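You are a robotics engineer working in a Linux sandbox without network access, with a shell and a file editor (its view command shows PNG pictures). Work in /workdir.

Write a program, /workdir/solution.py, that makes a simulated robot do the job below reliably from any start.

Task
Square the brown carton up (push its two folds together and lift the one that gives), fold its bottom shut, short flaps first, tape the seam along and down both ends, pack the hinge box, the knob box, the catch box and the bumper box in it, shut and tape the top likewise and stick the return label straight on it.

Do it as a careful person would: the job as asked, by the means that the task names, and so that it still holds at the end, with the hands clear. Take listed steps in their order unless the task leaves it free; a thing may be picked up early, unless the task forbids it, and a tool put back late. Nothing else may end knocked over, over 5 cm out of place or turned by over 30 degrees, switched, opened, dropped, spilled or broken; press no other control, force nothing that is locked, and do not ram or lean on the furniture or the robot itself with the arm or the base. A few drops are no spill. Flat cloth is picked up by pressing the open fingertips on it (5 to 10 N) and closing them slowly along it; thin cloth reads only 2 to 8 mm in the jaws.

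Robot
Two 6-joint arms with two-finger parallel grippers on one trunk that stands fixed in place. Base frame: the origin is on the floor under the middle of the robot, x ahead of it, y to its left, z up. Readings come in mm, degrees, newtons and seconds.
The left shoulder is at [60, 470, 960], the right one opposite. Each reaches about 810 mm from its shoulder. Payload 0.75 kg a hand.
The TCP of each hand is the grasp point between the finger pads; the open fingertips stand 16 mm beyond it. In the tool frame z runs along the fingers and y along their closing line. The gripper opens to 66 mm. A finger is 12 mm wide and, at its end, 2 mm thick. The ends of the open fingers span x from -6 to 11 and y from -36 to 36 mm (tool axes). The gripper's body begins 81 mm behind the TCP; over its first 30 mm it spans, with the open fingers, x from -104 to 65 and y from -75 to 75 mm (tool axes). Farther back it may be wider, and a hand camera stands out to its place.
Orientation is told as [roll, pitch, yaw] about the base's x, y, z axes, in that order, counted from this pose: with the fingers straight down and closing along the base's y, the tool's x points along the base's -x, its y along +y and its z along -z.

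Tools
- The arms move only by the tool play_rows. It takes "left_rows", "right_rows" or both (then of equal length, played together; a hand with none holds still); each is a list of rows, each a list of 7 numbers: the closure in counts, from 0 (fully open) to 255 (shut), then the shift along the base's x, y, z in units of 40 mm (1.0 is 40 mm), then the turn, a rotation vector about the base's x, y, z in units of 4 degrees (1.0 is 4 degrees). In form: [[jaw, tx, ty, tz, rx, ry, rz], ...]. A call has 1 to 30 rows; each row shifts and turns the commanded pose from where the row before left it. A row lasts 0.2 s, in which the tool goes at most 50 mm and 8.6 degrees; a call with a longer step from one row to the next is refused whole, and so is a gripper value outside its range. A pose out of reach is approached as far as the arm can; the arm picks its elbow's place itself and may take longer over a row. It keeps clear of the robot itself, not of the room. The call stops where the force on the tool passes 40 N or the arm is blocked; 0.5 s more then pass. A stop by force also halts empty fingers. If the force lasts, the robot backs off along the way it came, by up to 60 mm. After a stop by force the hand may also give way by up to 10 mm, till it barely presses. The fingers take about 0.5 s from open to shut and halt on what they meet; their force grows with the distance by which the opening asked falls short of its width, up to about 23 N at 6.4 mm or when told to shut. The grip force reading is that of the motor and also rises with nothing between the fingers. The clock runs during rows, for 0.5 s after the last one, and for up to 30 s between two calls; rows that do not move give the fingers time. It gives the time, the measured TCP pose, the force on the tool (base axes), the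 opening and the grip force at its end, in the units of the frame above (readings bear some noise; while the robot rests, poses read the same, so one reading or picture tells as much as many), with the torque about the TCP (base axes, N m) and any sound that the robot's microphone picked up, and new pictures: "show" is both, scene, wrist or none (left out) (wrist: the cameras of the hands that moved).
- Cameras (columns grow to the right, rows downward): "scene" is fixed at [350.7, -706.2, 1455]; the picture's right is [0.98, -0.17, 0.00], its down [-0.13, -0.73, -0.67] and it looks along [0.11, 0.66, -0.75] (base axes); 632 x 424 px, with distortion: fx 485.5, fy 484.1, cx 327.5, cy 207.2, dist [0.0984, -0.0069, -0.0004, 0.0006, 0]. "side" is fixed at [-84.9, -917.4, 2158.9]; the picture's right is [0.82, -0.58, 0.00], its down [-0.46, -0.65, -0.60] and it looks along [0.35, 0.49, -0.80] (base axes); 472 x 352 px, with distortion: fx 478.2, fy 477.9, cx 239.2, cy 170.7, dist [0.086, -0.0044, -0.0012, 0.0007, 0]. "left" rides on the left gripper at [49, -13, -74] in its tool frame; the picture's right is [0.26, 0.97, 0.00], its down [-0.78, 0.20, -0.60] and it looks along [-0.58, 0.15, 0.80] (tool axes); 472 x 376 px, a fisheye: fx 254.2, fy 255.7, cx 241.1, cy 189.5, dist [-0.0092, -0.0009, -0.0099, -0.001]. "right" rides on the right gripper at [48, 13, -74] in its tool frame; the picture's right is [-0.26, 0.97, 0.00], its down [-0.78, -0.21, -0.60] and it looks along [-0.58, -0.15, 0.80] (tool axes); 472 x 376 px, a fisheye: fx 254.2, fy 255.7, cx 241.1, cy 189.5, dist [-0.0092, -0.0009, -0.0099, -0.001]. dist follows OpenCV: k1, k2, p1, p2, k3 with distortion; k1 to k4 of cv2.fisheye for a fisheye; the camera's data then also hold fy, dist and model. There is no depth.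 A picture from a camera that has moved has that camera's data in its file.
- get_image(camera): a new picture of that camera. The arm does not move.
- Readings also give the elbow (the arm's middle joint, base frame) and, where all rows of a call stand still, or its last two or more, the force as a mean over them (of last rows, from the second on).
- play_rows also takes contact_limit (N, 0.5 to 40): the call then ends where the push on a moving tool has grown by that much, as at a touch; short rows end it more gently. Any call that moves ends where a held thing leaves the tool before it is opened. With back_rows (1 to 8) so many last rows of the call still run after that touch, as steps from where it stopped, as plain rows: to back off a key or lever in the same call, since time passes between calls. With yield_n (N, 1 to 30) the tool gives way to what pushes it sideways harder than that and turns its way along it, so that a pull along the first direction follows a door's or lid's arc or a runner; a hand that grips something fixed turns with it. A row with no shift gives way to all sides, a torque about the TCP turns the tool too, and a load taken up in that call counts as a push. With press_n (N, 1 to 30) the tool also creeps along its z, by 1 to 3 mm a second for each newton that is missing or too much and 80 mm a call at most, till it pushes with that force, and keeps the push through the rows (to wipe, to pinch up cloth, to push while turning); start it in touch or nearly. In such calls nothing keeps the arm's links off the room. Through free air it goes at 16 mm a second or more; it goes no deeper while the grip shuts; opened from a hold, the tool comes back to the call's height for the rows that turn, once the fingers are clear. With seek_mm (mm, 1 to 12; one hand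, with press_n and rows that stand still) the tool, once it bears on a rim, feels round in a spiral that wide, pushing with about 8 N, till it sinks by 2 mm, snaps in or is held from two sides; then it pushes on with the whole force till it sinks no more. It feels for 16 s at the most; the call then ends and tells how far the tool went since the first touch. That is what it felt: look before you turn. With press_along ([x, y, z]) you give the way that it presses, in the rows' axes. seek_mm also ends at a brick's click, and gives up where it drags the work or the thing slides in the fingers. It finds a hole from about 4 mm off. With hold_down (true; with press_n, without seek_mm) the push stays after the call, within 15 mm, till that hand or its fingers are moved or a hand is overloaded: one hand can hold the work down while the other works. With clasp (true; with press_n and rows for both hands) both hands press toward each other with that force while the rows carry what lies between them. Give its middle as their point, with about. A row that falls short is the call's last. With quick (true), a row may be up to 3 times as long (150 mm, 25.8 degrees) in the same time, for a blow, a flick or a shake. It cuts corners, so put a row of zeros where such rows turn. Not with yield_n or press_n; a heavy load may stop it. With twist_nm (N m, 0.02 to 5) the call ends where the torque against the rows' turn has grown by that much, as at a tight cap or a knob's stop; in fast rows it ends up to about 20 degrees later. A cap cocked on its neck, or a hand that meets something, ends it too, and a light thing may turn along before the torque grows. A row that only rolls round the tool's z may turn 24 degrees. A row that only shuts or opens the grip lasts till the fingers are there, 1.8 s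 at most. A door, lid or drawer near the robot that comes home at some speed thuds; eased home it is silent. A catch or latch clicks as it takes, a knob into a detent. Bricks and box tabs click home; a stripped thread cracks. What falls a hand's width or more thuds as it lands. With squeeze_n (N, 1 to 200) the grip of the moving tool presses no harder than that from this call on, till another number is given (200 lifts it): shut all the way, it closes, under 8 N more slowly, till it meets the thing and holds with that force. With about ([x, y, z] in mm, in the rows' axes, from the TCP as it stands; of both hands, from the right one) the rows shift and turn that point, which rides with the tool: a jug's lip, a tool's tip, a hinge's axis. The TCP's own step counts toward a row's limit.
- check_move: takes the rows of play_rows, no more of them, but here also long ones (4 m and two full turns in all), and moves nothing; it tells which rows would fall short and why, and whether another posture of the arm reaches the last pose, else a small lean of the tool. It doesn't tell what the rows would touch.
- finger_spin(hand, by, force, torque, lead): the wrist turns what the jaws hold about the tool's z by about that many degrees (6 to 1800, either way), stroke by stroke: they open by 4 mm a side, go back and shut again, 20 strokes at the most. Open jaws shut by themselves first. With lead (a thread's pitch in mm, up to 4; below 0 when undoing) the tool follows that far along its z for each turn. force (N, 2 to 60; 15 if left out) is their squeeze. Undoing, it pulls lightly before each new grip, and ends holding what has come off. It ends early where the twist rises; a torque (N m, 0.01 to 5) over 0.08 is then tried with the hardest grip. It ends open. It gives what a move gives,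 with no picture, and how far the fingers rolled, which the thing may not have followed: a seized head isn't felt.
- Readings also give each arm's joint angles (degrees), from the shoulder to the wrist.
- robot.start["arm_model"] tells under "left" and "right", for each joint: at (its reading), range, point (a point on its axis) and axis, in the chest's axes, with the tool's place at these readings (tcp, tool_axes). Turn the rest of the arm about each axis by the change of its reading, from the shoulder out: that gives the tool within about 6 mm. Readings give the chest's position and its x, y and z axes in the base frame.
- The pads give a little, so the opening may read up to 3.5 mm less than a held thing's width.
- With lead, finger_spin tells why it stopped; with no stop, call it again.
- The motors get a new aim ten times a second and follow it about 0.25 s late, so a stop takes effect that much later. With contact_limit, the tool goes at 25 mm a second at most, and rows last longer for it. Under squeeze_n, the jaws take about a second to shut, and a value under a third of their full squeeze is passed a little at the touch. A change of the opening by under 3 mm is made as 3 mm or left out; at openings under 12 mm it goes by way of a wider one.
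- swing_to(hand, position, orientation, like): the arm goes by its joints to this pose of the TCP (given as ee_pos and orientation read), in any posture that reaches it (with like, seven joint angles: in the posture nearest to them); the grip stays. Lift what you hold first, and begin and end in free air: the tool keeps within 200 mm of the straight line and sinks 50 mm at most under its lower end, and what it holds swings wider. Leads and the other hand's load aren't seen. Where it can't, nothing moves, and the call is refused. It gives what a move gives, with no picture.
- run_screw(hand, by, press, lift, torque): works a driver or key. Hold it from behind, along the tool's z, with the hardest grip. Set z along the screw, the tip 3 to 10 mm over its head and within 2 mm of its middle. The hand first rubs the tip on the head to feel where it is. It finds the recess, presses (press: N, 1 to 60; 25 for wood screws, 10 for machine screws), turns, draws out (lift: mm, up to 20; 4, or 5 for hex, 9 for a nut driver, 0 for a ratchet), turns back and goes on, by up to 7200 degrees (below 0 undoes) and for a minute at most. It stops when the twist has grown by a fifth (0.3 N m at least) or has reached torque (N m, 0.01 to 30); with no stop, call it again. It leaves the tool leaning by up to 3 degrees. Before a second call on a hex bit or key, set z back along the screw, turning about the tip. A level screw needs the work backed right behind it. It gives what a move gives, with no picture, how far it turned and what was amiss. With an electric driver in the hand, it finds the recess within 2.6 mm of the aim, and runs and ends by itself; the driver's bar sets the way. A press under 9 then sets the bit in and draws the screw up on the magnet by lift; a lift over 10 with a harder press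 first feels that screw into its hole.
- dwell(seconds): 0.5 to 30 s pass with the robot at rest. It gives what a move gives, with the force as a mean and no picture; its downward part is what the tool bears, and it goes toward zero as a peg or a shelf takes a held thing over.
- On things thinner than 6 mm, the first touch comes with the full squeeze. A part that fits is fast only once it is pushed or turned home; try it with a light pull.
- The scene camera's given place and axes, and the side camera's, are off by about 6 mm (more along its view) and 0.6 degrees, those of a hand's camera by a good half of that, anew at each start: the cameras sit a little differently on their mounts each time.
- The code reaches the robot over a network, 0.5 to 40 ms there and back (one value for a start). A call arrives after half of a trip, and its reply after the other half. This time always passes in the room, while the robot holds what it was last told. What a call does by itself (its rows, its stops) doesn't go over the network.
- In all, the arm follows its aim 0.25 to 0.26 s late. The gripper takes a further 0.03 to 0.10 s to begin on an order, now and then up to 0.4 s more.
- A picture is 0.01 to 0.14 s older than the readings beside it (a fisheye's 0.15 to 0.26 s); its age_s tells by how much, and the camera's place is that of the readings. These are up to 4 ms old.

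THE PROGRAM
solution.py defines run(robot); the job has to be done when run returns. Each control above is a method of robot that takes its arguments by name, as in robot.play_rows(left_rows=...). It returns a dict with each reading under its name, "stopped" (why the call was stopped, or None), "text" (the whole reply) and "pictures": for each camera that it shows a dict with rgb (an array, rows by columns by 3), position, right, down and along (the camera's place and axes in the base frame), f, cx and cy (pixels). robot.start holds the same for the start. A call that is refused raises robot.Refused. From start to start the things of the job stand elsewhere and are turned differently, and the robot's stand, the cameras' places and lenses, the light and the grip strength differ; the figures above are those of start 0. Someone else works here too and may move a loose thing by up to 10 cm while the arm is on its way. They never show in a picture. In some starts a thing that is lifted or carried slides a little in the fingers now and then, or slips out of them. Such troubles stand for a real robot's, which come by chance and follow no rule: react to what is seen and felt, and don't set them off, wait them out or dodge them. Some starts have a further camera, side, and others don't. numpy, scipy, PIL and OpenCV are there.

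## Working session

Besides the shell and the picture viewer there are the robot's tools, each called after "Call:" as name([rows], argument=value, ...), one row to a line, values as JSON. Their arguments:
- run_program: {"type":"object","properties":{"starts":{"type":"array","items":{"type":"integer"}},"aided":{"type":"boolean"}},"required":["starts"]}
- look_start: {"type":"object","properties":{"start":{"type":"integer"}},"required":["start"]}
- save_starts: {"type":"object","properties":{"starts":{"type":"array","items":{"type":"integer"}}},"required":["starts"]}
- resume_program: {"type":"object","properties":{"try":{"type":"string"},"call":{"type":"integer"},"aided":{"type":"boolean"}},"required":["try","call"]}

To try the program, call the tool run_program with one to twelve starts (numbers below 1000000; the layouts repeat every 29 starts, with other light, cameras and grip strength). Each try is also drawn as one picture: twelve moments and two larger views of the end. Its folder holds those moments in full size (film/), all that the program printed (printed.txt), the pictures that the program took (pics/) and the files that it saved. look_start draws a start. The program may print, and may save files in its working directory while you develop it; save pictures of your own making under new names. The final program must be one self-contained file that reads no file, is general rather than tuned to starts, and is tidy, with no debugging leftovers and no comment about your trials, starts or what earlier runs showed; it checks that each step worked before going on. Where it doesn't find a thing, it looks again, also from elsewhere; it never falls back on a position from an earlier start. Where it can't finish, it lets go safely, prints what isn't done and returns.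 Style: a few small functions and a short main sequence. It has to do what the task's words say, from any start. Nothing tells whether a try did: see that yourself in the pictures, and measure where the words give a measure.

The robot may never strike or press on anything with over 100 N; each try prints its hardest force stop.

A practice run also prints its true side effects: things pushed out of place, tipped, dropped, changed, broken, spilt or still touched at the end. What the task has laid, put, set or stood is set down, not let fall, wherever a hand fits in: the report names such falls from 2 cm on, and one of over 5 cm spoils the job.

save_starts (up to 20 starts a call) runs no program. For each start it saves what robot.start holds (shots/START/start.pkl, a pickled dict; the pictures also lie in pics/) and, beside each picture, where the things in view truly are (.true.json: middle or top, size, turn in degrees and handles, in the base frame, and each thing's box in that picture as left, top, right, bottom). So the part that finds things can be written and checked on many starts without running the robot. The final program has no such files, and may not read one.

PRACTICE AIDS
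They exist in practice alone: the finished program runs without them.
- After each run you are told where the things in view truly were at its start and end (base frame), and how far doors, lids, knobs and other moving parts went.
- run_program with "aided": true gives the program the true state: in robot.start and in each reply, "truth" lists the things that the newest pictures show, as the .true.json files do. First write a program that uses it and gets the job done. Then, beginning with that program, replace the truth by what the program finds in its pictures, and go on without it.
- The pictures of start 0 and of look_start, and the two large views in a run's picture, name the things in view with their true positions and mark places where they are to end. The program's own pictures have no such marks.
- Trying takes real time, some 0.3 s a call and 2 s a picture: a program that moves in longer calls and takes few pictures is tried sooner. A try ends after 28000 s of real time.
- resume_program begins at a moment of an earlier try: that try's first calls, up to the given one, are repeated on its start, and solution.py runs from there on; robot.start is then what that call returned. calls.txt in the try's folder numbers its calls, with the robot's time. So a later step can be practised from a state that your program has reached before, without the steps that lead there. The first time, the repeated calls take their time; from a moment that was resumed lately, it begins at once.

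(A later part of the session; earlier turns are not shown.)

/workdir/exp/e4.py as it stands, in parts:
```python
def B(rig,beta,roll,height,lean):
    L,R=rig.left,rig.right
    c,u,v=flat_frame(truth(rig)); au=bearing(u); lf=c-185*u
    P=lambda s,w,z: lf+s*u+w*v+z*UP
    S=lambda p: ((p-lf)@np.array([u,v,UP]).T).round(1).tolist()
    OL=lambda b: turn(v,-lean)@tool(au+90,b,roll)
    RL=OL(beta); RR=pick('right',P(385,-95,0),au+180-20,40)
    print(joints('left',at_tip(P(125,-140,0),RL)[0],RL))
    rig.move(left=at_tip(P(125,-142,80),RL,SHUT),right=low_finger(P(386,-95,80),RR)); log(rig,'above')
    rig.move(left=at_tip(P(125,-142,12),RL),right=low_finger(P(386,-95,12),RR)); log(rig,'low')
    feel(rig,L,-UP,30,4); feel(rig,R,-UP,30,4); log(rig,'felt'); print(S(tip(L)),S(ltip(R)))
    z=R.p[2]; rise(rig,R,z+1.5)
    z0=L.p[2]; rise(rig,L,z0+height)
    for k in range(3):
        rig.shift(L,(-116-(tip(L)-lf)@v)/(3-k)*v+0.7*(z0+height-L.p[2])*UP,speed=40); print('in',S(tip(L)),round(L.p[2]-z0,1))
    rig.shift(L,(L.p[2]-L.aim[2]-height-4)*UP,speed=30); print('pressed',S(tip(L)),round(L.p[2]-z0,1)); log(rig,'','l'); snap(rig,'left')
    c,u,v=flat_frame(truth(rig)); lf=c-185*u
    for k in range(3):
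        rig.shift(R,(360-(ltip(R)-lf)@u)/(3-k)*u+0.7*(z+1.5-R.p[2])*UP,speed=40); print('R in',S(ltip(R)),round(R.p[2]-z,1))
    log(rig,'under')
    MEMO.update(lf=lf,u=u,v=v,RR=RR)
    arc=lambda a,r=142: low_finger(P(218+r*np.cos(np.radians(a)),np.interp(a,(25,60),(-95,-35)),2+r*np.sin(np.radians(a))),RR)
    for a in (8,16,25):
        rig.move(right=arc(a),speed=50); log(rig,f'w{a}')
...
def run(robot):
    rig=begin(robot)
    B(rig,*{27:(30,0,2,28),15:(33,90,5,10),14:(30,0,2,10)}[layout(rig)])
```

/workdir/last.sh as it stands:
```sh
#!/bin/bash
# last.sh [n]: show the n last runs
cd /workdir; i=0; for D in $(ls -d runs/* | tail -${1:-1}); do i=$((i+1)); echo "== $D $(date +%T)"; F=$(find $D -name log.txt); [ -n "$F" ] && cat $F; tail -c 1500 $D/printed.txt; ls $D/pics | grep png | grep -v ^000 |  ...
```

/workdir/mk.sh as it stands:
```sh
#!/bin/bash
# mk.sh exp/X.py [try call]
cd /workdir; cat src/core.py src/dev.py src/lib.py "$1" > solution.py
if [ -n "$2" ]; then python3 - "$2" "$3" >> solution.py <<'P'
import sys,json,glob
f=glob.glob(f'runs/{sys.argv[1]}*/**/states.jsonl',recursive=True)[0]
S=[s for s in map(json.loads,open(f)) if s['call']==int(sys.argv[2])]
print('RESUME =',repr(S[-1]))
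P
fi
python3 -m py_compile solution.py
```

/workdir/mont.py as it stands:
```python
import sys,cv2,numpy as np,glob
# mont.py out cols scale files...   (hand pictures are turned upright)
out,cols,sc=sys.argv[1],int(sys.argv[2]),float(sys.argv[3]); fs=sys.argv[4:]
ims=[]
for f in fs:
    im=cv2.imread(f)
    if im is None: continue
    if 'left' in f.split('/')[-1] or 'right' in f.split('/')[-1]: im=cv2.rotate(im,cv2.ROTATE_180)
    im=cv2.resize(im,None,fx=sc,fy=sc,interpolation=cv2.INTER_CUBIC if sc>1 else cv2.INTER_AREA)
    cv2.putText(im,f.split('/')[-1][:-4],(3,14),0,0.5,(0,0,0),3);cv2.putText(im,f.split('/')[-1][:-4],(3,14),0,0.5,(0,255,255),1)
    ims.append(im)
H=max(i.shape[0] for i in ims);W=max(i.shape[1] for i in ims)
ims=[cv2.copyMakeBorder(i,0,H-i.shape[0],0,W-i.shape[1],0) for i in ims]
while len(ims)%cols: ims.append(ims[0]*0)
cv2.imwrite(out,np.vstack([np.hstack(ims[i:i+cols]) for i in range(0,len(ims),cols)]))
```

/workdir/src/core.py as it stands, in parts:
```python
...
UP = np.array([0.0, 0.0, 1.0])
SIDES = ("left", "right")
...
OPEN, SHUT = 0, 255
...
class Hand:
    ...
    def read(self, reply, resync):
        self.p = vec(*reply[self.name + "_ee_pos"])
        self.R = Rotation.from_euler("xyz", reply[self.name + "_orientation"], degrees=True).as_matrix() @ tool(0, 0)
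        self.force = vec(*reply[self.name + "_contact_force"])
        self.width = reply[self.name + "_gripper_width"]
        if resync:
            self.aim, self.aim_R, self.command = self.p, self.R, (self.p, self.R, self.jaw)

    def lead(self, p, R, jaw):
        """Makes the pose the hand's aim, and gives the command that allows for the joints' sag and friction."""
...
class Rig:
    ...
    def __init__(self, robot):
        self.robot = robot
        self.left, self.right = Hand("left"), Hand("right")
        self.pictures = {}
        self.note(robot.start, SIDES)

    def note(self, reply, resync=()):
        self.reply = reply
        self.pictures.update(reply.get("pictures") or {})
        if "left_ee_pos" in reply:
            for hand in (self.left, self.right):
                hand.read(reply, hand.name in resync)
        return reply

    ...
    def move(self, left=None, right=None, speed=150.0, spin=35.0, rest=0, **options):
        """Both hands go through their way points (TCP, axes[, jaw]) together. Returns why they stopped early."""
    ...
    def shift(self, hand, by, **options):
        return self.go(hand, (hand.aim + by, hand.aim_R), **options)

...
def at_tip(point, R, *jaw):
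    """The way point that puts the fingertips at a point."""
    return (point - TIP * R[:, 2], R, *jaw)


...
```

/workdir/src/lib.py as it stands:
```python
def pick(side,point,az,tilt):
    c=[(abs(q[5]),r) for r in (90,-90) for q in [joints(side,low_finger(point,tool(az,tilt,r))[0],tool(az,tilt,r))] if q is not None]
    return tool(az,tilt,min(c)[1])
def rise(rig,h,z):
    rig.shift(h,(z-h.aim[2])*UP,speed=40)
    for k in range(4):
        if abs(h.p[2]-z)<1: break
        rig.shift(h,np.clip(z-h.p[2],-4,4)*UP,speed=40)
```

Call:
run_program(starts=[27,15,14], aided=true)

```text
start 27: the program ran to its end; ended at 27 s after 31 calls; force stops 0; side effects: return carton left bottom is still touched; picture: runs/015_start27/film.png
truly, at the start (base frame, mm): brown carton middle [456.0, -51.0, 742.0], turned -80.0 degrees; hinge box middle [383.0, 134.0, 755.0], turned 113.0 degrees; brown carton inside top [412.0, -59.0, 818.0], turned -80.0 degrees; knob box middle [572.0, 221.0, 760.0], turned -78.0 degrees; catch box middle [533.0, 123.0, 754.0], turned -151.0 degrees; bumper box middle [485.0, 248.0, 752.0], turned -98.0 degrees; return label middle [668.0, 186.0, 815.0], turned -90.0 degrees; brown carton back bottom flap middle [393.0, -214.0, 751.0], turned to 0.0 degrees (shut 90.0, open 0.0); brown carton front bottom flap middle [368.0, -66.0, 742.0], turned to 0.0 degrees (shut 90.0, open 0.0); brown carton left bottom flap middle [366.0, -31.0, 748.0], turned to 0.0 degrees (shut 90.0, open 0.0); brown carton right bottom flap middle [403.0, -248.0, 744.0], turned to -0.0 degrees (shut 90.0, open 0.0); brown carton back wall middle [481.0, -199.0, 751.0], turned to 178.0 degrees (shut 90.0, open 0.0); brown carton left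 wall middle [450.0, -17.0, 748.0], turned to 2.0 degrees (shut 90.0, open 0.0); brown carton right wall middle [487.0, -234.0, 744.0], turned to 2.0 degrees (shut 90.0, open 0.0); label feeder middle [694.0, 186.0, 777.0], turned -90.0 degrees; brown carton back top flap middle [569.0, -184.0, 751.0], turned to 0.0 degrees (shut 90.0, open 0.0)
truly, at the end (base frame, mm): brown carton middle [477.0, -39.0, 742.0], turned -89.0 degrees; hinge box middle [383.0, 134.0, 755.0], turned 113.0 degrees; brown carton inside top [432.0, -40.0, 819.0], turned -89.0 degrees; knob box middle [572.0, 221.0, 760.0], turned -78.0 degrees; catch box middle [533.0, 123.0, 754.0], turned -151.0 degrees; bumper box middle [485.0, 248.0, 752.0], turned -98.0 degrees; return label middle [668.0, 186.0, 815.0], turned -90.0 degrees; brown carton front bottom flap middle [388.0, -40.0, 742.0], turned to -0.1 degrees (shut 90.0, open 0.0); brown carton left bottom flap middle [392.0, -5.0, 749.0], turned to -0.8 degrees (shut 90.0, open 0.0); brown carton right bottom flap middle [394.0, -225.0, 745.0], turned to 0.1 degrees (shut 90.0, open 0.0); brown carton back bottom flap middle [390.0, -190.0, 751.0], turned to 0.0 degrees (shut 90.0, open 0.0); brown carton right wall middle [479.0, -225.0, 744.0], turned to 2.0 degrees (shut 90.0, open 0.0); brown carton left wall middle [477.0, -4.0, 748.0], turned to 2.0 degrees (shut 90.0, open 0.0); brown carton back wall middle [478.0, -189.0, 751.0], turned to 178.0 degrees (shut 90.0, open 0.0); brown carton right top flap middle [564.0, -224.0, 744.0], turned to 0.0 degrees (shut 90.0, open 0.0); brown carton back top flap middle [567.0, -189.0, 751.0], turned to 0.0 degrees (shut 90.0, open 0.0)
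truly, parts that move: brown carton back bottom flap turns from 90 (shut) to 0 (open) degrees: 0 at the start, 0 to 0 on the way, 0 at the end; brown carton front bottom flap turns from 90 (shut) to 0 (open) degrees: 0 at the start, -0.1 to 0 on the way, -0.1 at the end; brown carton left bottom flap turns from 90 (shut) to 0 (open) degrees: 0 at the start, -0.8 to 0 on the way, -0.8 at the end; brown carton right bottom flap turns from 90 (shut) to 0 (open) degrees: -0 at the start, -0 to 0.1 on the way, 0.1 at the end; brown carton back wall turns from 90 (shut) to 0 (open) degrees: 178 at the start, 178 to 178 on the way, 178 at the end; brown carton left wall turns from 90 (shut) to 0 (open) degrees: 2 at the start, 2 to 2 on the way, 2 at the end; brown carton right wall turns from 90 (shut) to 0 (open) degrees: 2 at the start, 2 to 2 on the way, 2 at the end; brown carton back top flap turns from 90 (shut) to 0 (open) degrees: 0 at the start, 0 to 0 on the way, 0 at the end

start 15: the program ran to its end; ended at 25 s after 29 calls; force stops 0; side effects: none; picture: runs/015_start15/film.png
truly, at the start (base frame, mm): brown carton middle [428.0, -33.0, 742.0], turned -80.0 degrees; hinge box middle [375.0, 179.0, 755.0], turned -167.0 degrees; brown carton inside top [384.0, -40.0, 818.0], turned -80.0 degrees; knob box middle [308.0, 296.0, 760.0], turned -29.0 degrees; catch box middle [534.0, 162.0, 754.0], turned 122.0 degrees; bumper box middle [419.0, 286.0, 752.0], turned -36.0 degrees; return label middle [530.0, 322.0, 815.0], turned -93.0 degrees; brown carton front bottom flap middle [340.0, -48.0, 742.0], turned to 0.0 degrees (shut 90.0, open 0.0); brown carton left bottom flap middle [338.0, -13.0, 748.0], turned to 0.0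 degrees (shut 90.0, open 0.0); brown carton back bottom flap middle [366.0, -196.0, 751.0], turned to 0.0 degrees (shut 90.0, open 0.0); brown carton left wall middle [421.0, 2.0, 748.0], turned to 2.0 degrees (shut 90.0, open 0.0); brown carton back wall middle [454.0, -180.0, 751.0], turned to 178.0 degrees (shut 90.0, open 0.0); brown carton right bottom flap middle [376.0, -230.0, 744.0], turned to -0.0 degrees (shut 90.0, open 0.0); brown carton right wall middle [460.0, -215.0, 744.0], turned to 2.0 degrees (shut 90.0, open 0.0); label feeder middle [556.0, 320.0, 777.0], turned -93.0 degrees; brown carton left top flap middle [505.0, 17.0, 748.0], turned to 0.0 degrees (shut 90.0, open 0.0)
truly, at the end (base frame, mm): brown carton middle [428.0, -33.0, 742.0], turned -80.0 degrees; hinge box middle [375.0, 179.0, 755.0], turned -167.0 degrees; brown carton inside top [384.0, -40.0, 818.0], turned -80.0 degrees; knob box middle [308.0, 296.0, 760.0], turned -29.0 degrees; catch box middle [534.0, 162.0, 754.0], turned 122.0 degrees; bumper box middle [419.0, 286.0, 752.0], turned -36.0 degrees; return label middle [530.0, 322.0, 815.0], turned -93.0 degrees; brown carton front bottom flap middle [340.0, -48.0, 742.0], turned to 0.0 degrees (shut 90.0, open 0.0); brown carton left bottom flap middle [338.0, -13.0, 748.0], turned to 0.0 degrees (shut 90.0, open 0.0); brown carton right bottom flap middle [376.0, -230.0, 744.0], turned to -0.0 degrees (shut 90.0, open 0.0); brown carton back bottom flap middle [366.0, -196.0, 751.0], turned to 0.0 degrees (shut 90.0, open 0.0); brown carton right wall middle [460.0, -215.0, 744.0], turned to 2.0 degrees (shut 90.0, open 0.0); brown carton back wall middle [454.0, -180.0, 751.0], turned to 178.0 degrees (shut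 90.0, open 0.0); brown carton left wall middle [421.0, 2.0, 748.0], turned to 2.0 degrees (shut 90.0, open 0.0); brown carton right top flap middle [544.0, -200.0, 744.0], turned to -0.0 degrees (shut 90.0, open 0.0); brown carton back top flap middle [541.0, -165.0, 751.0], turned to 0.0 degrees (shut 90.0, open 0.0)
truly, parts that move: brown carton front bottom flap turns from 90 (shut) to 0 (open) degrees: 0 at the start, 0 to 0 on the way, 0 at the end; brown carton left bottom flap turns from 90 (shut) to 0 (open) degrees: 0 at the start, 0 to 0 on the way, 0 at the end; brown carton back bottom flap turns from 90 (shut) to 0 (open) degrees: 0 at the start, 0 to 0 on the way, 0 at the end; brown carton left wall turns from 90 (shut) to 0 (open) degrees: 2 at the start, 2 to 2 on the way, 2 at the end; brown carton back wall turns from 90 (shut) to 0 (open) degrees: 178 at the start, 178 to 178 on the way, 178 at the end; brown carton right bottom flap turns from 90 (shut) to 0 (open) degrees: -0 at the start, -0 to -0 on the way, -0 at the end; brown carton right wall turns from 90 (shut) to 0 (open) degrees: 2 at the start, 2 to 2 on the way, 2 at the end; brown carton left top flap turns from 90 (shut) to 0 (open) degrees: 0 at the start, 0 to 0 on the way, 0 at the end

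start 14: the program ran to its end; ended at 30 s after 35 calls; force stops 0; side effects: none; picture: runs/015_start14/film.png
truly, at the start (base frame, mm): brown carton middle [458.0, -8.0, 742.0], turned -94.0 degrees; hinge box middle [306.0, 136.0, 755.0], turned -89.0 degrees; brown carton inside top [413.0, -4.0, 818.0], turned -94.0 degrees; knob box middle [482.0, 251.0, 760.0], turned -111.0 degrees; catch box middle [328.0, 253.0, 754.0], turned -74.0 degrees; bumper box middle [385.0, 160.0, 752.0], turned -125.0 degrees; return label middle [610.0, 182.0, 815.0], turned -94.0 degrees; brown carton front bottom flap middle [369.0, -1.0, 742.0], turned to 0.0 degrees (shut 90.0, open 0.0); brown carton left bottom flap middle [376.0, 34.0, 748.0], turned to 0.0 degrees (shut 90.0, open 0.0); brown carton back bottom flap middle [358.0, -150.0, 751.0], turned to 0.0 degrees (shut 90.0, open 0.0); brown carton left wall middle [460.0, 27.0, 748.0], turned to 2.0 degrees (shut 90.0, open 0.0); brown carton back wall middle [446.0, -157.0, 751.0], turned to 178.0 degrees (shut 90.0, open 0.0); brown carton left top flap middle [545.0, 21.0, 748.0], turned to 0.0 degrees (shut 90.0, open 0.0); brown carton front top flap middle [546.0, -14.0, 742.0], turned to 0.0 degrees (shut 90.0, open 0.0); brown carton back top flap middle [535.0, -164.0, 751.0], turned to 0.0 degrees (shut 90.0, open 0.0); label feeder middle [636.0, 181.0, 777.0], turned -94.0 degrees
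truly, at the end (base frame, mm): brown carton middle [477.0, -4.0, 742.0], turned -100.0 degrees; hinge box middle [306.0, 136.0, 755.0], turned -89.0 degrees; brown carton inside top [433.0, 3.0, 818.0], turned -100.0 degrees; knob box middle [482.0, 251.0, 760.0], turned -111.0 degrees; catch box middle [328.0, 253.0, 754.0], turned -74.0 degrees; bumper box middle [385.0, 160.0, 752.0], turned -125.0 degrees; return label middle [610.0, 182.0, 815.0], turned -94.0 degrees; brown carton front bottom flap middle [389.0, 10.0, 742.0], turned to 0.3 degrees (shut 90.0, open 0.0); brown carton left bottom flap middle [399.0, 44.0, 748.0], turned to 0.0 degrees (shut 90.0, open 0.0); brown carton right bottom flap middle [362.0, -173.0, 745.0], turned to 0.3 degrees (shut 90.0, open 0.0); brown carton back bottom flap middle [364.0, -138.0, 751.0], turned to 0.0 degrees (shut 90.0, open 0.0); brown carton left wall middle [483.0, 30.0, 748.0], turned to 2.0 degrees (shut 90.0, open 0.0); brown carton back wall middle [452.0, -152.0, 751.0], turned to 178.0 degrees (shut 90.0, open 0.0); brown carton back top flap middle [540.0, -167.0, 751.0], turned to 0.1 degrees (shut 90.0, open 0.0); brown carton front top flap middle [564.0, -19.0, 742.0], turned to 0.0 degrees (shut 90.0, open 0.0); brown carton left top flap middle [566.0, 16.0, 748.0], turned to 0.0 degrees (shut 90.0, open 0.0)
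truly, parts that move: brown carton front bottom flap turns from 90 (shut) to 0 (open) degrees: 0 at the start, -0.4 to 0.3 on the way, 0.3 at the end; brown carton left bottom flap turns from 90 (shut) to 0 (open) degrees: 0 at the start, 0 to 0 on the way, 0 at the end; brown carton back bottom flap turns from 90 (shut) to 0 (open) degrees: 0 at the start, 0 to 0 on the way, 0 at the end; brown carton left wall turns from 90 (shut) to 0 (open) degrees: 2 at the start, 2 to 6.6 on the way, 2 at the end; brown carton back wall turns from 90 (shut) to 0 (open) degrees: 178 at the start, 173.4 to 178 on the way, 178 at the end; brown carton left top flap turns from 90 (shut) to 0 (open) degrees: 0 at the start, 0 to 0 on the way, 0 at the end; brown carton front top flap turns from 90 (shut) to 0 (open) degrees: 0 at the start, 0 to 0 on the way, 0 at the end; brown carton back top flap turns from 90 (shut) to 0 (open) degrees: 0 at the start, 0 to 0.1 on the way, 0.1 at the end
```

```bash
cd /workdir && ./last.sh 3; python3 mont.py v/m.png 3 1 P1/*left.png P2/*left.png P3/*left.png; ls P1 P2 P3
```

```text
== runs/015_start14 18:20:58
[ -71.   44.   90.   47.   33. -106.]
[above] #1 l: tip 314,-10,824 e -1,1,4 F -1,5,2 w0 | r: tip 354,-252,850 e 2,0,8 F 1,1,1 w66 | lw=2 carton:458,-8,742 y-94 inside:413,-4,818 y-94
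[low] #2 l: tip 314,-9,759 e -1,2,7 F -2,5,2 w0 | r: tip 353,-252,783 e 1,0,10 F -2,-0,2 w66 | lw=2 carton:458,-8,742 y-94 inside:413,-4,818 y-94
[felt] #14 l: tip 317,-15,743 e 2,-3,15 F -6,10,13 w0 | r: tip 355,-252,764 e 3,-0,14 F -15,-13,29 w66 | lw=2 carton:458,-8,742 y-94 inside:413,-4,818 y-94
[128.4, -139.7, 3.0] [384.8, -91.8, 2.2]
in [125.7, -131.5, 6.6] 3.5
in [125.3, -126.1, 5.5] 2.4
in [124.7, -115.1, 5.8] 2.7
pressed [125.7, -115.6, 5.7] 2.6
[] #27 l: tip 341,-14,746 e -1,-0,6 F -1,3,0 w0 | lw=2 carton:473,-9,742 y-98 inside:429,-3,818 y-98
R in [381.4, -89.8, 4.2] 2.1
R in [370.3, -88.5, 5.7] 3.6
R in [359.2, -90.5, 3.7] 1.5
[under] #31 l: tip 342,-14,746 e -0,-1,6 F -1,3,0 w0 | r: tip 357,-219,765 e 0,2,12 F -3,-2,2 w66 | lw=2 carton:476,-5,742 y-100 inside:432,3,819 y-100
[w8] #32 l: tip 342,-15,746 e -0,-1,7 F -2,4,0 w0 | r: tip 355,-219,793 e 2,-2,10 F 4,-0,-5 w66 | lw=7 carton:477,-5,746 y-100 t2 inside:433,6,823 y-100
[w16] #33 l: tip 342,-15,747 e 0,-1,7 F -2,2,0 w0 | r: tip 356,-213,815 e 2,-0,13 F 0,-2,-4 w66 | lw=2 carton:477,-4,742 y-100 inside:433,3,818 y-100
[w25] #34 l: tip 342,-15,747 e 0,-1,7 F -0,4,-0 w0 | r: tip 356,-205,834 e 1,1,11 F 0,-0,-3 w66 | lw=2 carton:477,-4,742 y-100 inside:433,3,818 y-100
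[] #35 l: tip 342,-15,747 e 0,-1,7 F -0,4,-0 w0 | r: tip 356,-205,834 e 1,1,11 F 0,-0,-3 w66 | lw=2 carton:477,-4,742 y-100 inside:433,3,818 y-100
032_left 040_left 
== runs/015_start15 18:20:58
[-78.  57.  64.  41.  56. -24.]
[above] #1 l: tip 290,-73,825 e -1,-1,6 F -2,7,1 w0 | r: tip 389,-296,852 e 2,-1,10 F 1,1,2 w66 | lw=2 carton:428,-33,742 y-80 inside:384,-40,818 y-80
  #2 left hand out of reach, approached as far as the arm can row 2 (row 2: the arm would meet the robot's body; short by 19.0 mm and 0.0 degrees)
[low] #2 l: tip 291,-73,803 e 0,0,0 F -1,-1,8 w0 | r: tip 388,-295,805 e 0,0,0 F 2,-0,2 w66 | lw=2 carton:428,-33,742 y-80 inside:384,-40,818 y-80
[felt] #10 l: tip 291,-75,803 e 0,-1,4 F -0,4,8 w0 | r: tip 392,-296,780 e 4,-1,2 F -2,0,2 w66 | lw=2 carton:428,-33,742 y-80 inside:384,-40,818 y-80
[128.5, -142.8, 62.7] [387.4, -89.3, 18.0]
in [127.9, -135.3, 66.6] 3.9
in [125.8, -124.8, 65.6] 3.0
in [126.2, -117.4, 66.8] 4.2
pressed [127.9, -116.9, 60.5] -2.2
[] #21 l: tip 316,-70,800 e -2,-1,3 F 1,-2,2 w0 | lw=2 carton:428,-33,742 y-80 inside:384,-40,818 y-80
R in [376.6, -88.8, 21.2] 3.3
R in [368.1, -90.7, 18.5] 0.6
R in [360.3, -90.1, 18.4] 0.4
[under] #25 l: tip 316,-70,800 e -2,-1,2 F -0,-2,3 w0 | r: tip 387,-270,780 e 3,0,1 F 2,-1,-1 w66 | lw=2 carton:428,-33,742 y-80 inside:384,-40,818 y-80
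[w8] #26 l: tip 316,-69,800 e -2,-1,2 F -0,-2,1 w0 | r: tip 384,-269,785 e 2,-1,2 F -0,-1,-4 w66 | lw=2 carton:428,-33,742 y-80 inside:384,-40,818 y-80
[w16] #27 l: tip 316,-69,799 e -2,-1,1 F 0,-1,1 w0 | r: tip 384,-265,805 e 3,-0,3 F 0,0,-4 w66 | lw=2 carton:428,-33,742 y-80 inside:384,-40,818 y-80
[w25] #28 l: tip 316,-69,799 e -2,-0,1 F 0,-1,2 w0 | r: tip 381,-258,824 e 2,-1,1 F -1,1,-4 w66 | lw=2 carton:428,-33,742 y-80 inside:384,-40,818 y-80
[] #29 l: tip 316,-69,799 e -2,-0,1 F 0,-1,2 w0 | r: tip 381,-258,824 e 2,-1,1 F -1,1,-4 w66 | lw=2 carton:428,-33,742 y-80 inside:384,-40,818 y-80
025_left 033_left 
== runs/015_start27 18:20:58
[ -74.   53.   75.   55.   34. -134.]
[above] #1 l: tip 317,-91,826 e -1,-1,6 F -1,7,2 w0 | r: tip 414,-314,849 e 1,1,8 F 1,0,2 w66 | lw=2 carton:456,-51,742 y-80 inside:412,-59,818 y-80
[low] #2 l: tip 318,-90,759 e -0,-0,7 F -1,6,1 w0 | r: tip 414,-314,783 e 0,1,9 F 0,0,2 w66 | lw=2 carton:456,-51,742 y-80 inside:412,-59,818 y-80
[felt] #13 l: tip 320,-94,749 e 2,-3,13 F -3,8,8 w0 | r: tip 416,-314,758 e 3,1,13 F -11,-6,19 w65 | lw=2 carton:456,-51,742 y-80 inside:412,-59,818 y-80
[128.8, -140.8, 8.8] [384.8, -91.8, -2.9]
in [125.8, -131.9, 10.6] 1.7
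in [126.4, -126.0, 11.2] 2.3
in [125.5, -115.0, 10.5] 1.6
pressed [127.2, -115.1, 11.5] 2.6
[] #23 l: tip 345,-88,752 e 0,-2,7 F -2,1,0 w0 | lw=2 carton:476,-46,742 y-88 inside:431,-47,818 y-88
R in [387.9, -76.7, -0.8] 2.4
R in [372.8, -76.9, -1.7] 1.4
R in [359.9, -76.7, -2.1] 1.0
[under] #27 l: tip 346,-88,752 e 1,-2,7 F -1,2,0 w0 | r: tip 414,-273,759 e 2,0,9 F -3,-1,3 w66 | lw=2 carton:477,-41,742 y-88 inside:433,-42,818 y-88
[w8] #28 l: tip 346,-88,752 e 1,-2,8 F -0,1,0 w0 | r: tip 399,-273,790 e 3,-0,7 F 4,1,-4 w66 | lw=2 carton:477,-39,742 y-89 inside:432,-40,819 y-89
[w16] #29 l: tip 346,-88,752 e 1,-2,8 F -1,1,1 w0 | r: tip 396,-269,808 e 0,-1,6 F 0,1,-4 w66 | lw=2 carton:477,-39,742 y-89 inside:432,-40,819 y-89
[w25] #30 l: tip 346,-88,752 e 1,-2,8 F -1,1,1 w0 | r: tip 398,-261,831 e 2,-0,7 F -1,0,-5 w66 | lw=2 carton:477,-39,742 y-89 inside:432,-40,819 y-89
[] #31 l: tip 346,-88,752 e 1,-2,8 F -1,1,1 w0 | r: tip 398,-261,831 e 2,-0,7 F -1,0,-5 w66 | lw=2 carton:477,-39,742 y-89 inside:432,-40,819 y-89
027_left 036_left 
P1:
000_left.json
000_left.png
000_right.json
000_right.png
000_scene.json
000_scene.png
000_side.json
000_side.png
032_left.json
032_left.png
040_left.json
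040_left.png

P2:
000_left.json
000_left.png
000_right.json
000_right.png
000_scene.json
000_scene.png
000_side.json
000_side.png
025_left.json
025_left.png
033_left.json
033_left.png

P3:
000_left.json
000_left.png
000_right.json
000_right.png
000_scene.json
000_scene.png
000_side.json
000_side.png
027_left.json
027_left.png
036_left.json
036_left.png
```

```bash
cd /workdir && python3 - <<'E'
s=open('src/core.py').read()
s=s.replace("""        self.note(robot.start, SIDES)
""","""        self.note(robot.start, SIDES)
        for hand in (self.left, self.right):
            hand.command = hand.lead(hand.p, hand.R, OPEN)
""")
open('src/core.py','w').write(s)
s=open('exp/e4.py').read()
s=s.replace("rig.shift(L,(L.p[2]-L.aim[2]-height-4)*UP,speed=30)","rig.shift(L,(-height-5)*UP,speed=30)")
s=s.replace("""    rig.move(left=at_tip(P(125,-142,80),RL,SHUT)""","""    rig.move(left=at_tip(P(125,-142,80),RL,SHUT)""")
s=s.replace("-116-","-118-")
s=s.replace("15:(33,90,5,10)","6:(33,90,5,10)")
open('exp/e4.py','w').write(s)
E
./mk.sh exp/e4.py
```

```text
(no output)
```

Call:
run_program(starts=[27,14], aided=true)

```text
start 27: the program ran to its end; ended at 60 s after 38 calls; force stops 0; side effects: none; picture: runs/016_start27/film.png
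truly, at the start (base frame, mm): brown carton middle [456.0, -51.0, 742.0], turned -80.0 degrees; hinge box middle [383.0, 134.0, 755.0], turned 113.0 degrees; brown carton inside top [412.0, -59.0, 818.0], turned -80.0 degrees; knob box middle [572.0, 221.0, 760.0], turned -78.0 degrees; catch box middle [533.0, 123.0, 754.0], turned -151.0 degrees; bumper box middle [485.0, 248.0, 752.0], turned -98.0 degrees; return label middle [668.0, 186.0, 815.0], turned -90.0 degrees; brown carton back bottom flap middle [393.0, -214.0, 751.0], turned to 0.0 degrees (shut 90.0, open 0.0); brown carton front bottom flap middle [368.0, -66.0, 742.0], turned to 0.0 degrees (shut 90.0, open 0.0); brown carton left bottom flap middle [366.0, -31.0, 748.0], turned to 0.0 degrees (shut 90.0, open 0.0); brown carton right bottom flap middle [403.0, -248.0, 744.0], turned to -0.0 degrees (shut 90.0, open 0.0); brown carton back wall middle [481.0, -199.0, 751.0], turned to 178.0 degrees (shut 90.0, open 0.0); brown carton left wall middle [450.0, -17.0, 748.0], turned to 2.0 degrees (shut 90.0, open 0.0); brown carton right wall middle [487.0, -234.0, 744.0], turned to 2.0 degrees (shut 90.0, open 0.0); label feeder middle [694.0, 186.0, 777.0], turned -90.0 degrees; brown carton back top flap middle [569.0, -184.0, 751.0], turned to 0.0 degrees (shut 90.0, open 0.0)
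truly, at the end (base frame, mm): brown carton middle [483.0, -27.0, 742.0], turned -86.0 degrees; hinge box middle [383.0, 134.0, 755.0], turned 113.0 degrees; brown carton inside top [439.0, -30.0, 819.0], turned -86.0 degrees; knob box middle [572.0, 221.0, 760.0], turned -78.0 degrees; catch box middle [533.0, 123.0, 754.0], turned -152.0 degrees; bumper box middle [485.0, 248.0, 752.0], turned -98.0 degrees; return label middle [668.0, 186.0, 815.0], turned -90.0 degrees; brown carton front bottom flap middle [395.0, -34.0, 742.0], turned to -0.0 degrees (shut 90.0, open 0.0); brown carton left bottom flap middle [396.0, 2.0, 749.0], turned to 0.1 degrees (shut 90.0, open 0.0); brown carton back bottom flap middle [407.0, -183.0, 752.0], turned to -0.6 degrees (shut 90.0, open 0.0); brown carton left wall middle [481.0, 8.0, 749.0], turned to 2.2 degrees (shut 90.0, open 0.0); brown carton right bottom flap middle [413.0, -218.0, 745.0], turned to 1.0 degrees (shut 90.0, open 0.0); brown carton back wall middle [495.0, -176.0, 751.0], turned to 177.8 degrees (shut 90.0, open 0.0); brown carton right wall middle [498.0, -211.0, 745.0], turned to 2.2 degrees (shut 90.0, open 0.0); brown carton back top flap middle [584.0, -169.0, 751.0], turned to 0.0 degrees (shut 90.0, open 0.0); brown carton right top flap middle [583.0, -204.0, 745.0], turned to -0.1 degrees (shut 90.0, open 0.0)
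truly, parts that move: brown carton back bottom flap turns from 90 (shut) to 0 (open) degrees: 0 at the start, -0.6 to 0 on the way, -0.6 at the end; brown carton front bottom flap turns from 90 (shut) to 0 (open) degrees: 0 at the start, -1.3 to 0 on the way, -0 at the end; brown carton left bottom flap turns from 90 (shut) to 0 (open) degrees: 0 at the start, 0 to 0.1 on the way, 0.1 at the end; brown carton right bottom flap turns from 90 (shut) to 0 (open) degrees: -0 at the start, -0 to 1.9 on the way, 1 at the end; brown carton back wall turns from 90 (shut) to 0 (open) degrees: 178 at the start, 155.1 to 178 on the way, 177.8 at the end; brown carton left wall turns from 90 (shut) to 0 (open) degrees: 2 at the start, 2 to 24.9 on the way, 2.2 at the end; brown carton right wall turns from 90 (shut) to 0 (open) degrees: 2 at the start, 2 to 24.9 on the way, 2.2 at the end; brown carton back top flap turns from 90 (shut) to 0 (open) degrees: 0 at the start, 0 to 0 on the way, 0 at the end

start 14: the program ran to its end; ended at 63 s after 42 calls; force stops 1, the hardest at 50 N; side effects: none; picture: runs/016_start14/film.png
truly, at the start (base frame, mm): brown carton middle [458.0, -8.0, 742.0], turned -94.0 degrees; hinge box middle [306.0, 136.0, 755.0], turned -89.0 degrees; brown carton inside top [413.0, -4.0, 818.0], turned -94.0 degrees; knob box middle [482.0, 251.0, 760.0], turned -111.0 degrees; catch box middle [328.0, 253.0, 754.0], turned -74.0 degrees; bumper box middle [385.0, 160.0, 752.0], turned -125.0 degrees; return label middle [610.0, 182.0, 815.0], turned -94.0 degrees; brown carton front bottom flap middle [369.0, -1.0, 742.0], turned to 0.0 degrees (shut 90.0, open 0.0); brown carton left bottom flap middle [376.0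, 34.0, 748.0], turned to 0.0 degrees (shut 90.0, open 0.0); brown carton back bottom flap middle [358.0, -150.0, 751.0], turned to 0.0 degrees (shut 90.0, open 0.0); brown carton left wall middle [460.0, 27.0, 748.0], turned to 2.0 degrees (shut 90.0, open 0.0); brown carton back wall middle [446.0, -157.0, 751.0], turned to 178.0 degrees (shut 90.0, open 0.0); brown carton left top flap middle [545.0, 21.0, 748.0], turned to 0.0 degrees (shut 90.0, open 0.0); brown carton front top flap middle [546.0, -14.0, 742.0], turned to 0.0 degrees (shut 90.0, open 0.0); brown carton back top flap middle [535.0, -164.0, 751.0], turned to 0.0 degrees (shut 90.0, open 0.0); label feeder middle [636.0, 181.0, 777.0], turned -94.0 degrees
truly, at the end (base frame, mm): brown carton middle [498.0, 24.0, 742.0], turned -97.0 degrees; hinge box middle [306.0, 136.0, 755.0], turned -89.0 degrees; brown carton inside top [454.0, 29.0, 818.0], turned -97.0 degrees; knob box middle [482.0, 251.0, 760.0], turned -111.0 degrees; catch box middle [328.0, 253.0, 754.0], turned -74.0 degrees; bumper box middle [390.0, 181.0, 752.0], turned -111.0 degrees; return label middle [610.0, 182.0, 815.0], turned -94.0 degrees; brown carton front bottom flap middle [410.0, 35.0, 742.0], turned to 0.1 degrees (shut 90.0, open 0.0); brown carton back bottom flap middle [391.0, -113.0, 754.0], turned to -0.4 degrees (shut 90.0, open 0.0); brown carton left bottom flap middle [419.0, 70.0, 750.0], turned to 0.1 degrees (shut 90.0, open 0.0); brown carton right bottom flap middle [391.0, -149.0, 746.0], turned to 0.8 degrees (shut 90.0, open 0.0); brown carton back wall middle [479.0, -125.0, 754.0], turned to 176.9 degrees (shut 90.0, open 0.0); brown carton left wall middle [503.0, 59.0, 750.0], turned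 to 3.1 degrees (shut 90.0, open 0.0); brown carton back top flap middle [567.0, -136.0, 754.0], turned to 0.1 degrees (shut 90.0, open 0.0); brown carton front top flap middle [587.0, 12.0, 742.0], turned to 0.1 degrees (shut 90.0, open 0.0); brown carton left top flap middle [587.0, 48.0, 750.0], turned to 0.0 degrees (shut 90.0, open 0.0)
truly, parts that move: brown carton front bottom flap turns from 90 (shut) to 0 (open) degrees: 0 at the start, -1.7 to 0.1 on the way, 0.1 at the end; brown carton left bottom flap turns from 90 (shut) to 0 (open) degrees: 0 at the start, 0 to 0.1 on the way, 0.1 at the end; brown carton back bottom flap turns from 90 (shut) to 0 (open) degrees: 0 at the start, -0.5 to 0 on the way, -0.4 at the end; brown carton left wall turns from 90 (shut) to 0 (open) degrees: 2 at the start, 2 to 23.1 on the way, 3.1 at the end; brown carton back wall turns from 90 (shut) to 0 (open) degrees: 178 at the start, 156.9 to 178 on the way, 176.9 at the end; brown carton left top flap turns from 90 (shut) to 0 (open) degrees: 0 at the start, 0 to 0 on the way, 0 at the end; brown carton front top flap turns from 90 (shut) to 0 (open) degrees: 0 at the start, 0 to 0.1 on the way, 0.1 at the end; brown carton back top flap turns from 90 (shut) to 0 (open) degrees: 0 at the start, 0 to 0.1 on the way, 0.1 at the end
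```

```bash
cd /workdir && ./last.sh 2; python3 mont.py v/m.png 3 1 P1/*left.png P2/*left.png
```

```text
== runs/016_start14 18:23:39
[ -71.   44.   90.   47.   33. -106.]
[above] #1 l: tip 313,-10,815 e -2,1,-5 F -1,5,2 w0 | r: tip 354,-252,836 e 2,0,-5 F 1,1,1 w66 | lw=2 carton:458,-8,742 y-94 inside:413,-4,818 y-94
[low] #2 l: tip 313,-9,750 e -2,2,-2 F -2,4,3 w0 | r: tip 353,-252,770 e 2,0,-3 F -2,-2,2 w66 | lw=2 carton:458,-8,742 y-94 inside:413,-4,818 y-94
  #9 STOP stopped in row 1 (right hand): the force on the tool passed its limit at 50 N (the readings are from after the
[felt] #10 l: tip 315,-13,743 e 0,-0,0 F -0,-2,1 w0 | r: tip 356,-252,764 e 1,0,4 F -17,-11,22 w66 | lw=2 carton:458,-8,742 y-94 inside:413,-4,818 y-94
[127.2, -142.0, 3.3] [385.2, -91.6, 2.3]
in [132.7, -135.1, 3.4] 0.0
in [131.2, -123.5, 4.1] 0.8
in [130.6, -118.8, 5.1] 1.8
pressed [130.8, -118.3, 3.3] 0.0
[] #21 l: tip 338,-19,743 e 2,-4,16 F -8,16,14 w0 | lw=2 carton:469,-9,742 y-97 inside:425,-3,818 y-97
R in [377.4, -87.7, 4.3] 2.1
R in [368.8, -87.8, 3.8] 1.6
R in [360.0, -86.9, 3.1] 0.9
[under] #25 l: tip 339,-20,743 e 3,-5,16 F -6,10,10 w0 | r: tip 364,-223,765 e 5,2,4 F -2,-4,3 w66 | lw=2 carton:472,-5,742 y-98 inside:428,2,819 y-98
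[w8] #26 l: tip 339,-20,743 e 3,-5,16 F -5,9,10 w0 | r: tip 362,-220,787 e 6,0,4 F 4,1,-5 w66 | lw=9 carton:473,-4,743 y-98 t1 inside:430,3,820 y-98
[w16] #27 l: tip 339,-20,743 e 3,-5,16 F -5,8,10 w0 | r: tip 361,-217,805 e 5,-1,3 F 0,-2,-6 w66 | fbf=-2 lw=15 carton:474,-5,744 y-99 t1 inside:431,2,821 y-99
[w25] #28 l: tip 340,-20,743 e 3,-6,16 F -5,7,10 w0 | r: tip 362,-211,825 e 6,-2,2 F 1,-2,-5 w66 | fbf=-2 lw=23 rbf=2 carton:474,-5,744 y-98 t1 inside:431,2,822 y-98
[] #29 l: tip 340,-20,743 e 3,-6,16 F -5,7,10 w0 | r: tip 362,-211,825 e 6,-2,2 F 1,-2,-5 w66 | fbf=-2 lw=23 rbf=2 carton:474,-5,744 y-98 t1 inside:431,2,822 y-98
[leaned] #30 l: tip 337,-23,745 e 1,-8,17 F -3,3,10 w0 | r: tip 361,-208,827 e 4,1,3 F 0,-0,-4 w66 | lw=11 carton:478,1,753 y-99 t6 inside:436,16,830 y-99
[w45] #31 l: tip 337,-23,745 e 1,-8,17 F -3,3,10 w0 | r: tip 399,-184,868 e 4,1,4 F -5,-2,0 w66 | lw=11 carton:501,26,766 y-96 t12 inside:459,47,841 y-96
[back] #32 l: tip 337,-23,745 e 1,-8,17 F -1,1,10 w0 | r: tip 360,-220,780 e 5,2,5 F 1,1,3 w66 | lw=3 carton:498,24,742 y-97 inside:454,29,818 y-97
[w70] #33 l: tip 337,-23,745 e 1,-8,17 F -2,2,10 w0 | r: tip 432,-136,901 e 6,1,4 F -4,-2,0 w66 | lw=3 carton:498,24,742 y-97 inside:454,29,818 y-97
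[back] #34 l: tip 337,-23,745 e 1,-8,17 F -1,3,10 w0 | r: tip 359,-212,815 e 3,1,3 F 1,0,2 w66 | lw=3 carton:498,24,742 y-97 inside:454,29,818 y-97
[w95] #35 l: tip 337,-23,745 e 1,-8,17 F -2,2,10 w0 | r: tip 437,-76,908 e 3,-1,3 F -5,-3,0 w66 | lw=3 carton:498,24,742 y-97 inside:454,29,818 y-97
[back] #37 l: tip 337,-23,745 e 1,-8,17 F -1,2,9 w0 | r: tip 398,-183,868 e 3,2,4 F 5,3,-2 w66 | lw=3 carton:498,24,742 y-97 inside:454,29,818 y-97
[w120] #38 l: tip 337,-23,745 e 1,-8,17 F -1,2,11 w0 | r: tip 443,-15,888 e 2,2,2 F -3,-4,1 w66 | lw=3 carton:498,24,742 y-97 inside:454,29,818 y-97
[back] #39 l: tip 337,-23,745 e 1,-8,17 F -2,1,10 w0 | r: tip 429,-135,900 e 3,1,4 F 5,3,-1 w66 | lw=3 carton:498,24,742 y-97 inside:454,29,818 y-97
     {'fbf': 0.1, 'Kbf': -0.4, 'lbf': 0.1, 'rbf': 0.8, 'Kw': 176.9, 'lw': 3.1, 'Ktf': 0.1, 'ftf': 0.1, 'ltf': 0.0}
     {'fbf': 0.1, 'Kbf': -0.4, 'lbf': 0.1, 'rbf': 0.8, 'Kw': 176.9, 'lw': 3.1, 'Ktf': 0.1, 'ftf': 0.1, 'ltf': 0.0}
025_left 033_left 043_scene 048_scene 049_left 
== runs/016_start27 18:23:39
[ -74.   53.   75.   55.   34. -134.]
[above] #1 l: tip 316,-90,816 e -2,0,-4 F -1,7,2 w0 | r: tip 414,-315,839 e 0,-1,-2 F 1,0,2 w66 | lw=2 carton:456,-51,742 y-80 inside:412,-59,818 y-80
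[low] #2 l: tip 317,-90,749 e -1,0,-2 F -1,6,2 w0 | r: tip 412,-314,771 e -2,1,-2 F -2,0,2 w66 | lw=2 carton:456,-51,742 y-80 inside:412,-59,818 y-80
[felt] #9 l: tip 319,-92,748 e 1,-2,4 F -2,8,8 w0 | r: tip 417,-314,758 e 4,0,5 F -11,-7,22 w65 | lw=2 carton:456,-51,742 y-80 inside:412,-59,818 y-80
[127.6, -141.6, 8.4] [385.7, -91.9, -2.9]
in [124.9, -133.6, 11.2] 2.7
in [126.3, -127.7, 11.4] 2.9
in [125.7, -117.5, 11.0] 2.5
pressed [127.6, -116.9, 8.6] 0.0
[] #17 l: tip 343,-88,749 e -0,-3,3 F -4,7,7 w0 | lw=2 carton:473,-50,742 y-85 inside:429,-54,818 y-85
R in [383.0, -86.4, -2.1] 1.1
R in [370.3, -86.6, -1.8] 1.4
R in [365.5, -84.6, -1.3] 1.8
[under] #21 l: tip 344,-89,748 e 1,-3,3 F -2,6,7 w0 | r: tip 414,-287,760 e 4,-5,-0 F -1,-2,-1 w66 | lw=2 carton:474,-50,742 y-85 inside:430,-54,819 y-85
[w8] #22 l: tip 344,-89,748 e 1,-3,3 F -3,6,6 w0 | r: tip 408,-286,780 e 5,-5,-3 F 5,-0,-6 w66 | lw=10 carton:474,-51,742 y-85 inside:430,-55,819 y-85
[w16] #23 l: tip 344,-89,748 e 1,-4,3 F -3,6,7 w0 | r: tip 408,-283,799 e 4,-5,-3 F 5,-1,-6 w66 | lw=17 carton:474,-52,743 y-85 inside:430,-55,820 y-85
[w25] #24 l: tip 344,-89,749 e 1,-3,3 F -2,6,6 w0 | r: tip 407,-276,819 e 5,-6,-4 F -0,-3,-6 w66 | lw=25 rbf=2 carton:474,-52,743 y-86 inside:430,-55,820 y-86
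[] #25 l: tip 344,-89,749 e 1,-3,3 F -2,6,6 w0 | r: tip 407,-276,819 e 5,-6,-4 F -0,-3,-6 w66 | lw=25 rbf=2 carton:474,-52,743 y-86 inside:430,-55,820 y-86
[leaned] #26 l: tip 343,-94,756 e -1,-8,10 F -3,7,12 w0 | r: tip 407,-274,820 e 4,-4,-3 F -0,-1,-6 w66 | lw=23 rbf=2 carton:474,-49,744 y-86 t1 inside:430,-51,821 y-86
[w45] #27 l: tip 343,-94,756 e -1,-8,10 F -3,7,12 w0 | r: tip 437,-239,862 e 2,-1,-2 F -2,0,-2 w66 | lw=2 carton:483,-27,742 y-86 inside:439,-30,819 y-86
[back] #28 l: tip 343,-94,756 e -1,-8,10 F -3,7,11 w0 | r: tip 403,-281,774 e -1,1,-2 F 0,-0,2 w66 | lw=2 carton:483,-27,742 y-86 inside:439,-30,819 y-86
[w70] #29 l: tip 343,-94,756 e -1,-8,10 F -4,7,12 w0 | r: tip 455,-184,895 e -1,-0,-1 F -2,-1,-1 w66 | lw=2 carton:483,-27,742 y-86 inside:439,-30,819 y-86
[back] #30 l: tip 343,-94,756 e -1,-8,10 F -3,6,12 w0 | r: tip 402,-275,810 e -1,-1,-2 F 0,-0,2 w66 | lw=2 carton:483,-27,742 y-86 inside:439,-30,819 y-86
[w95] #31 l: tip 343,-94,756 e -1,-8,10 F -3,7,12 w0 | r: tip 449,-123,904 e -2,0,-1 F -5,-3,0 w66 | lw=2 carton:483,-27,742 y-86 inside:439,-30,819 y-86
[back] #33 l: tip 343,-94,756 e -1,-8,10 F -4,6,12 w0 | r: tip 434,-239,861 e -0,-0,-2 F 6,2,-2 w66 | lw=2 carton:483,-27,742 y-86 inside:439,-30,819 y-86
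[w120] #34 l: tip 343,-94,756 e -1,-8,10 F -3,6,12 w0 | r: tip 446,-67,885 e -1,-2,-1 F -4,-4,2 w66 | lw=2 carton:483,-27,742 y-86 inside:439,-30,819 y-86
[back] #35 l: tip 343,-94,756 e -1,-8,10 F -4,6,13 w0 | r: tip 456,-185,894 e -1,-1,-2 F 5,2,-3 w66 | lw=2 carton:483,-27,742 y-86 inside:439,-30,819 y-86
     {'fbf': -0.0, 'lbf': 0.1, 'Kbf': -0.6, 'Kw': 177.8, 'lw': 2.2, 'rbf': 1.0, 'rw': 2.2, 'Ktf': 0.0, 'rtf': -0.1}
     {'fbf': -0.0, 'lbf': 0.1, 'Kbf': -0.6, 'lw': 2.2, 'rbf': 1.0, 'Kw': 177.8, 'rw': 2.2, 'Ktf': 0.0, 'rtf': -0.1}
021_left 029_left 038_scene 043_scene 044_left 
```

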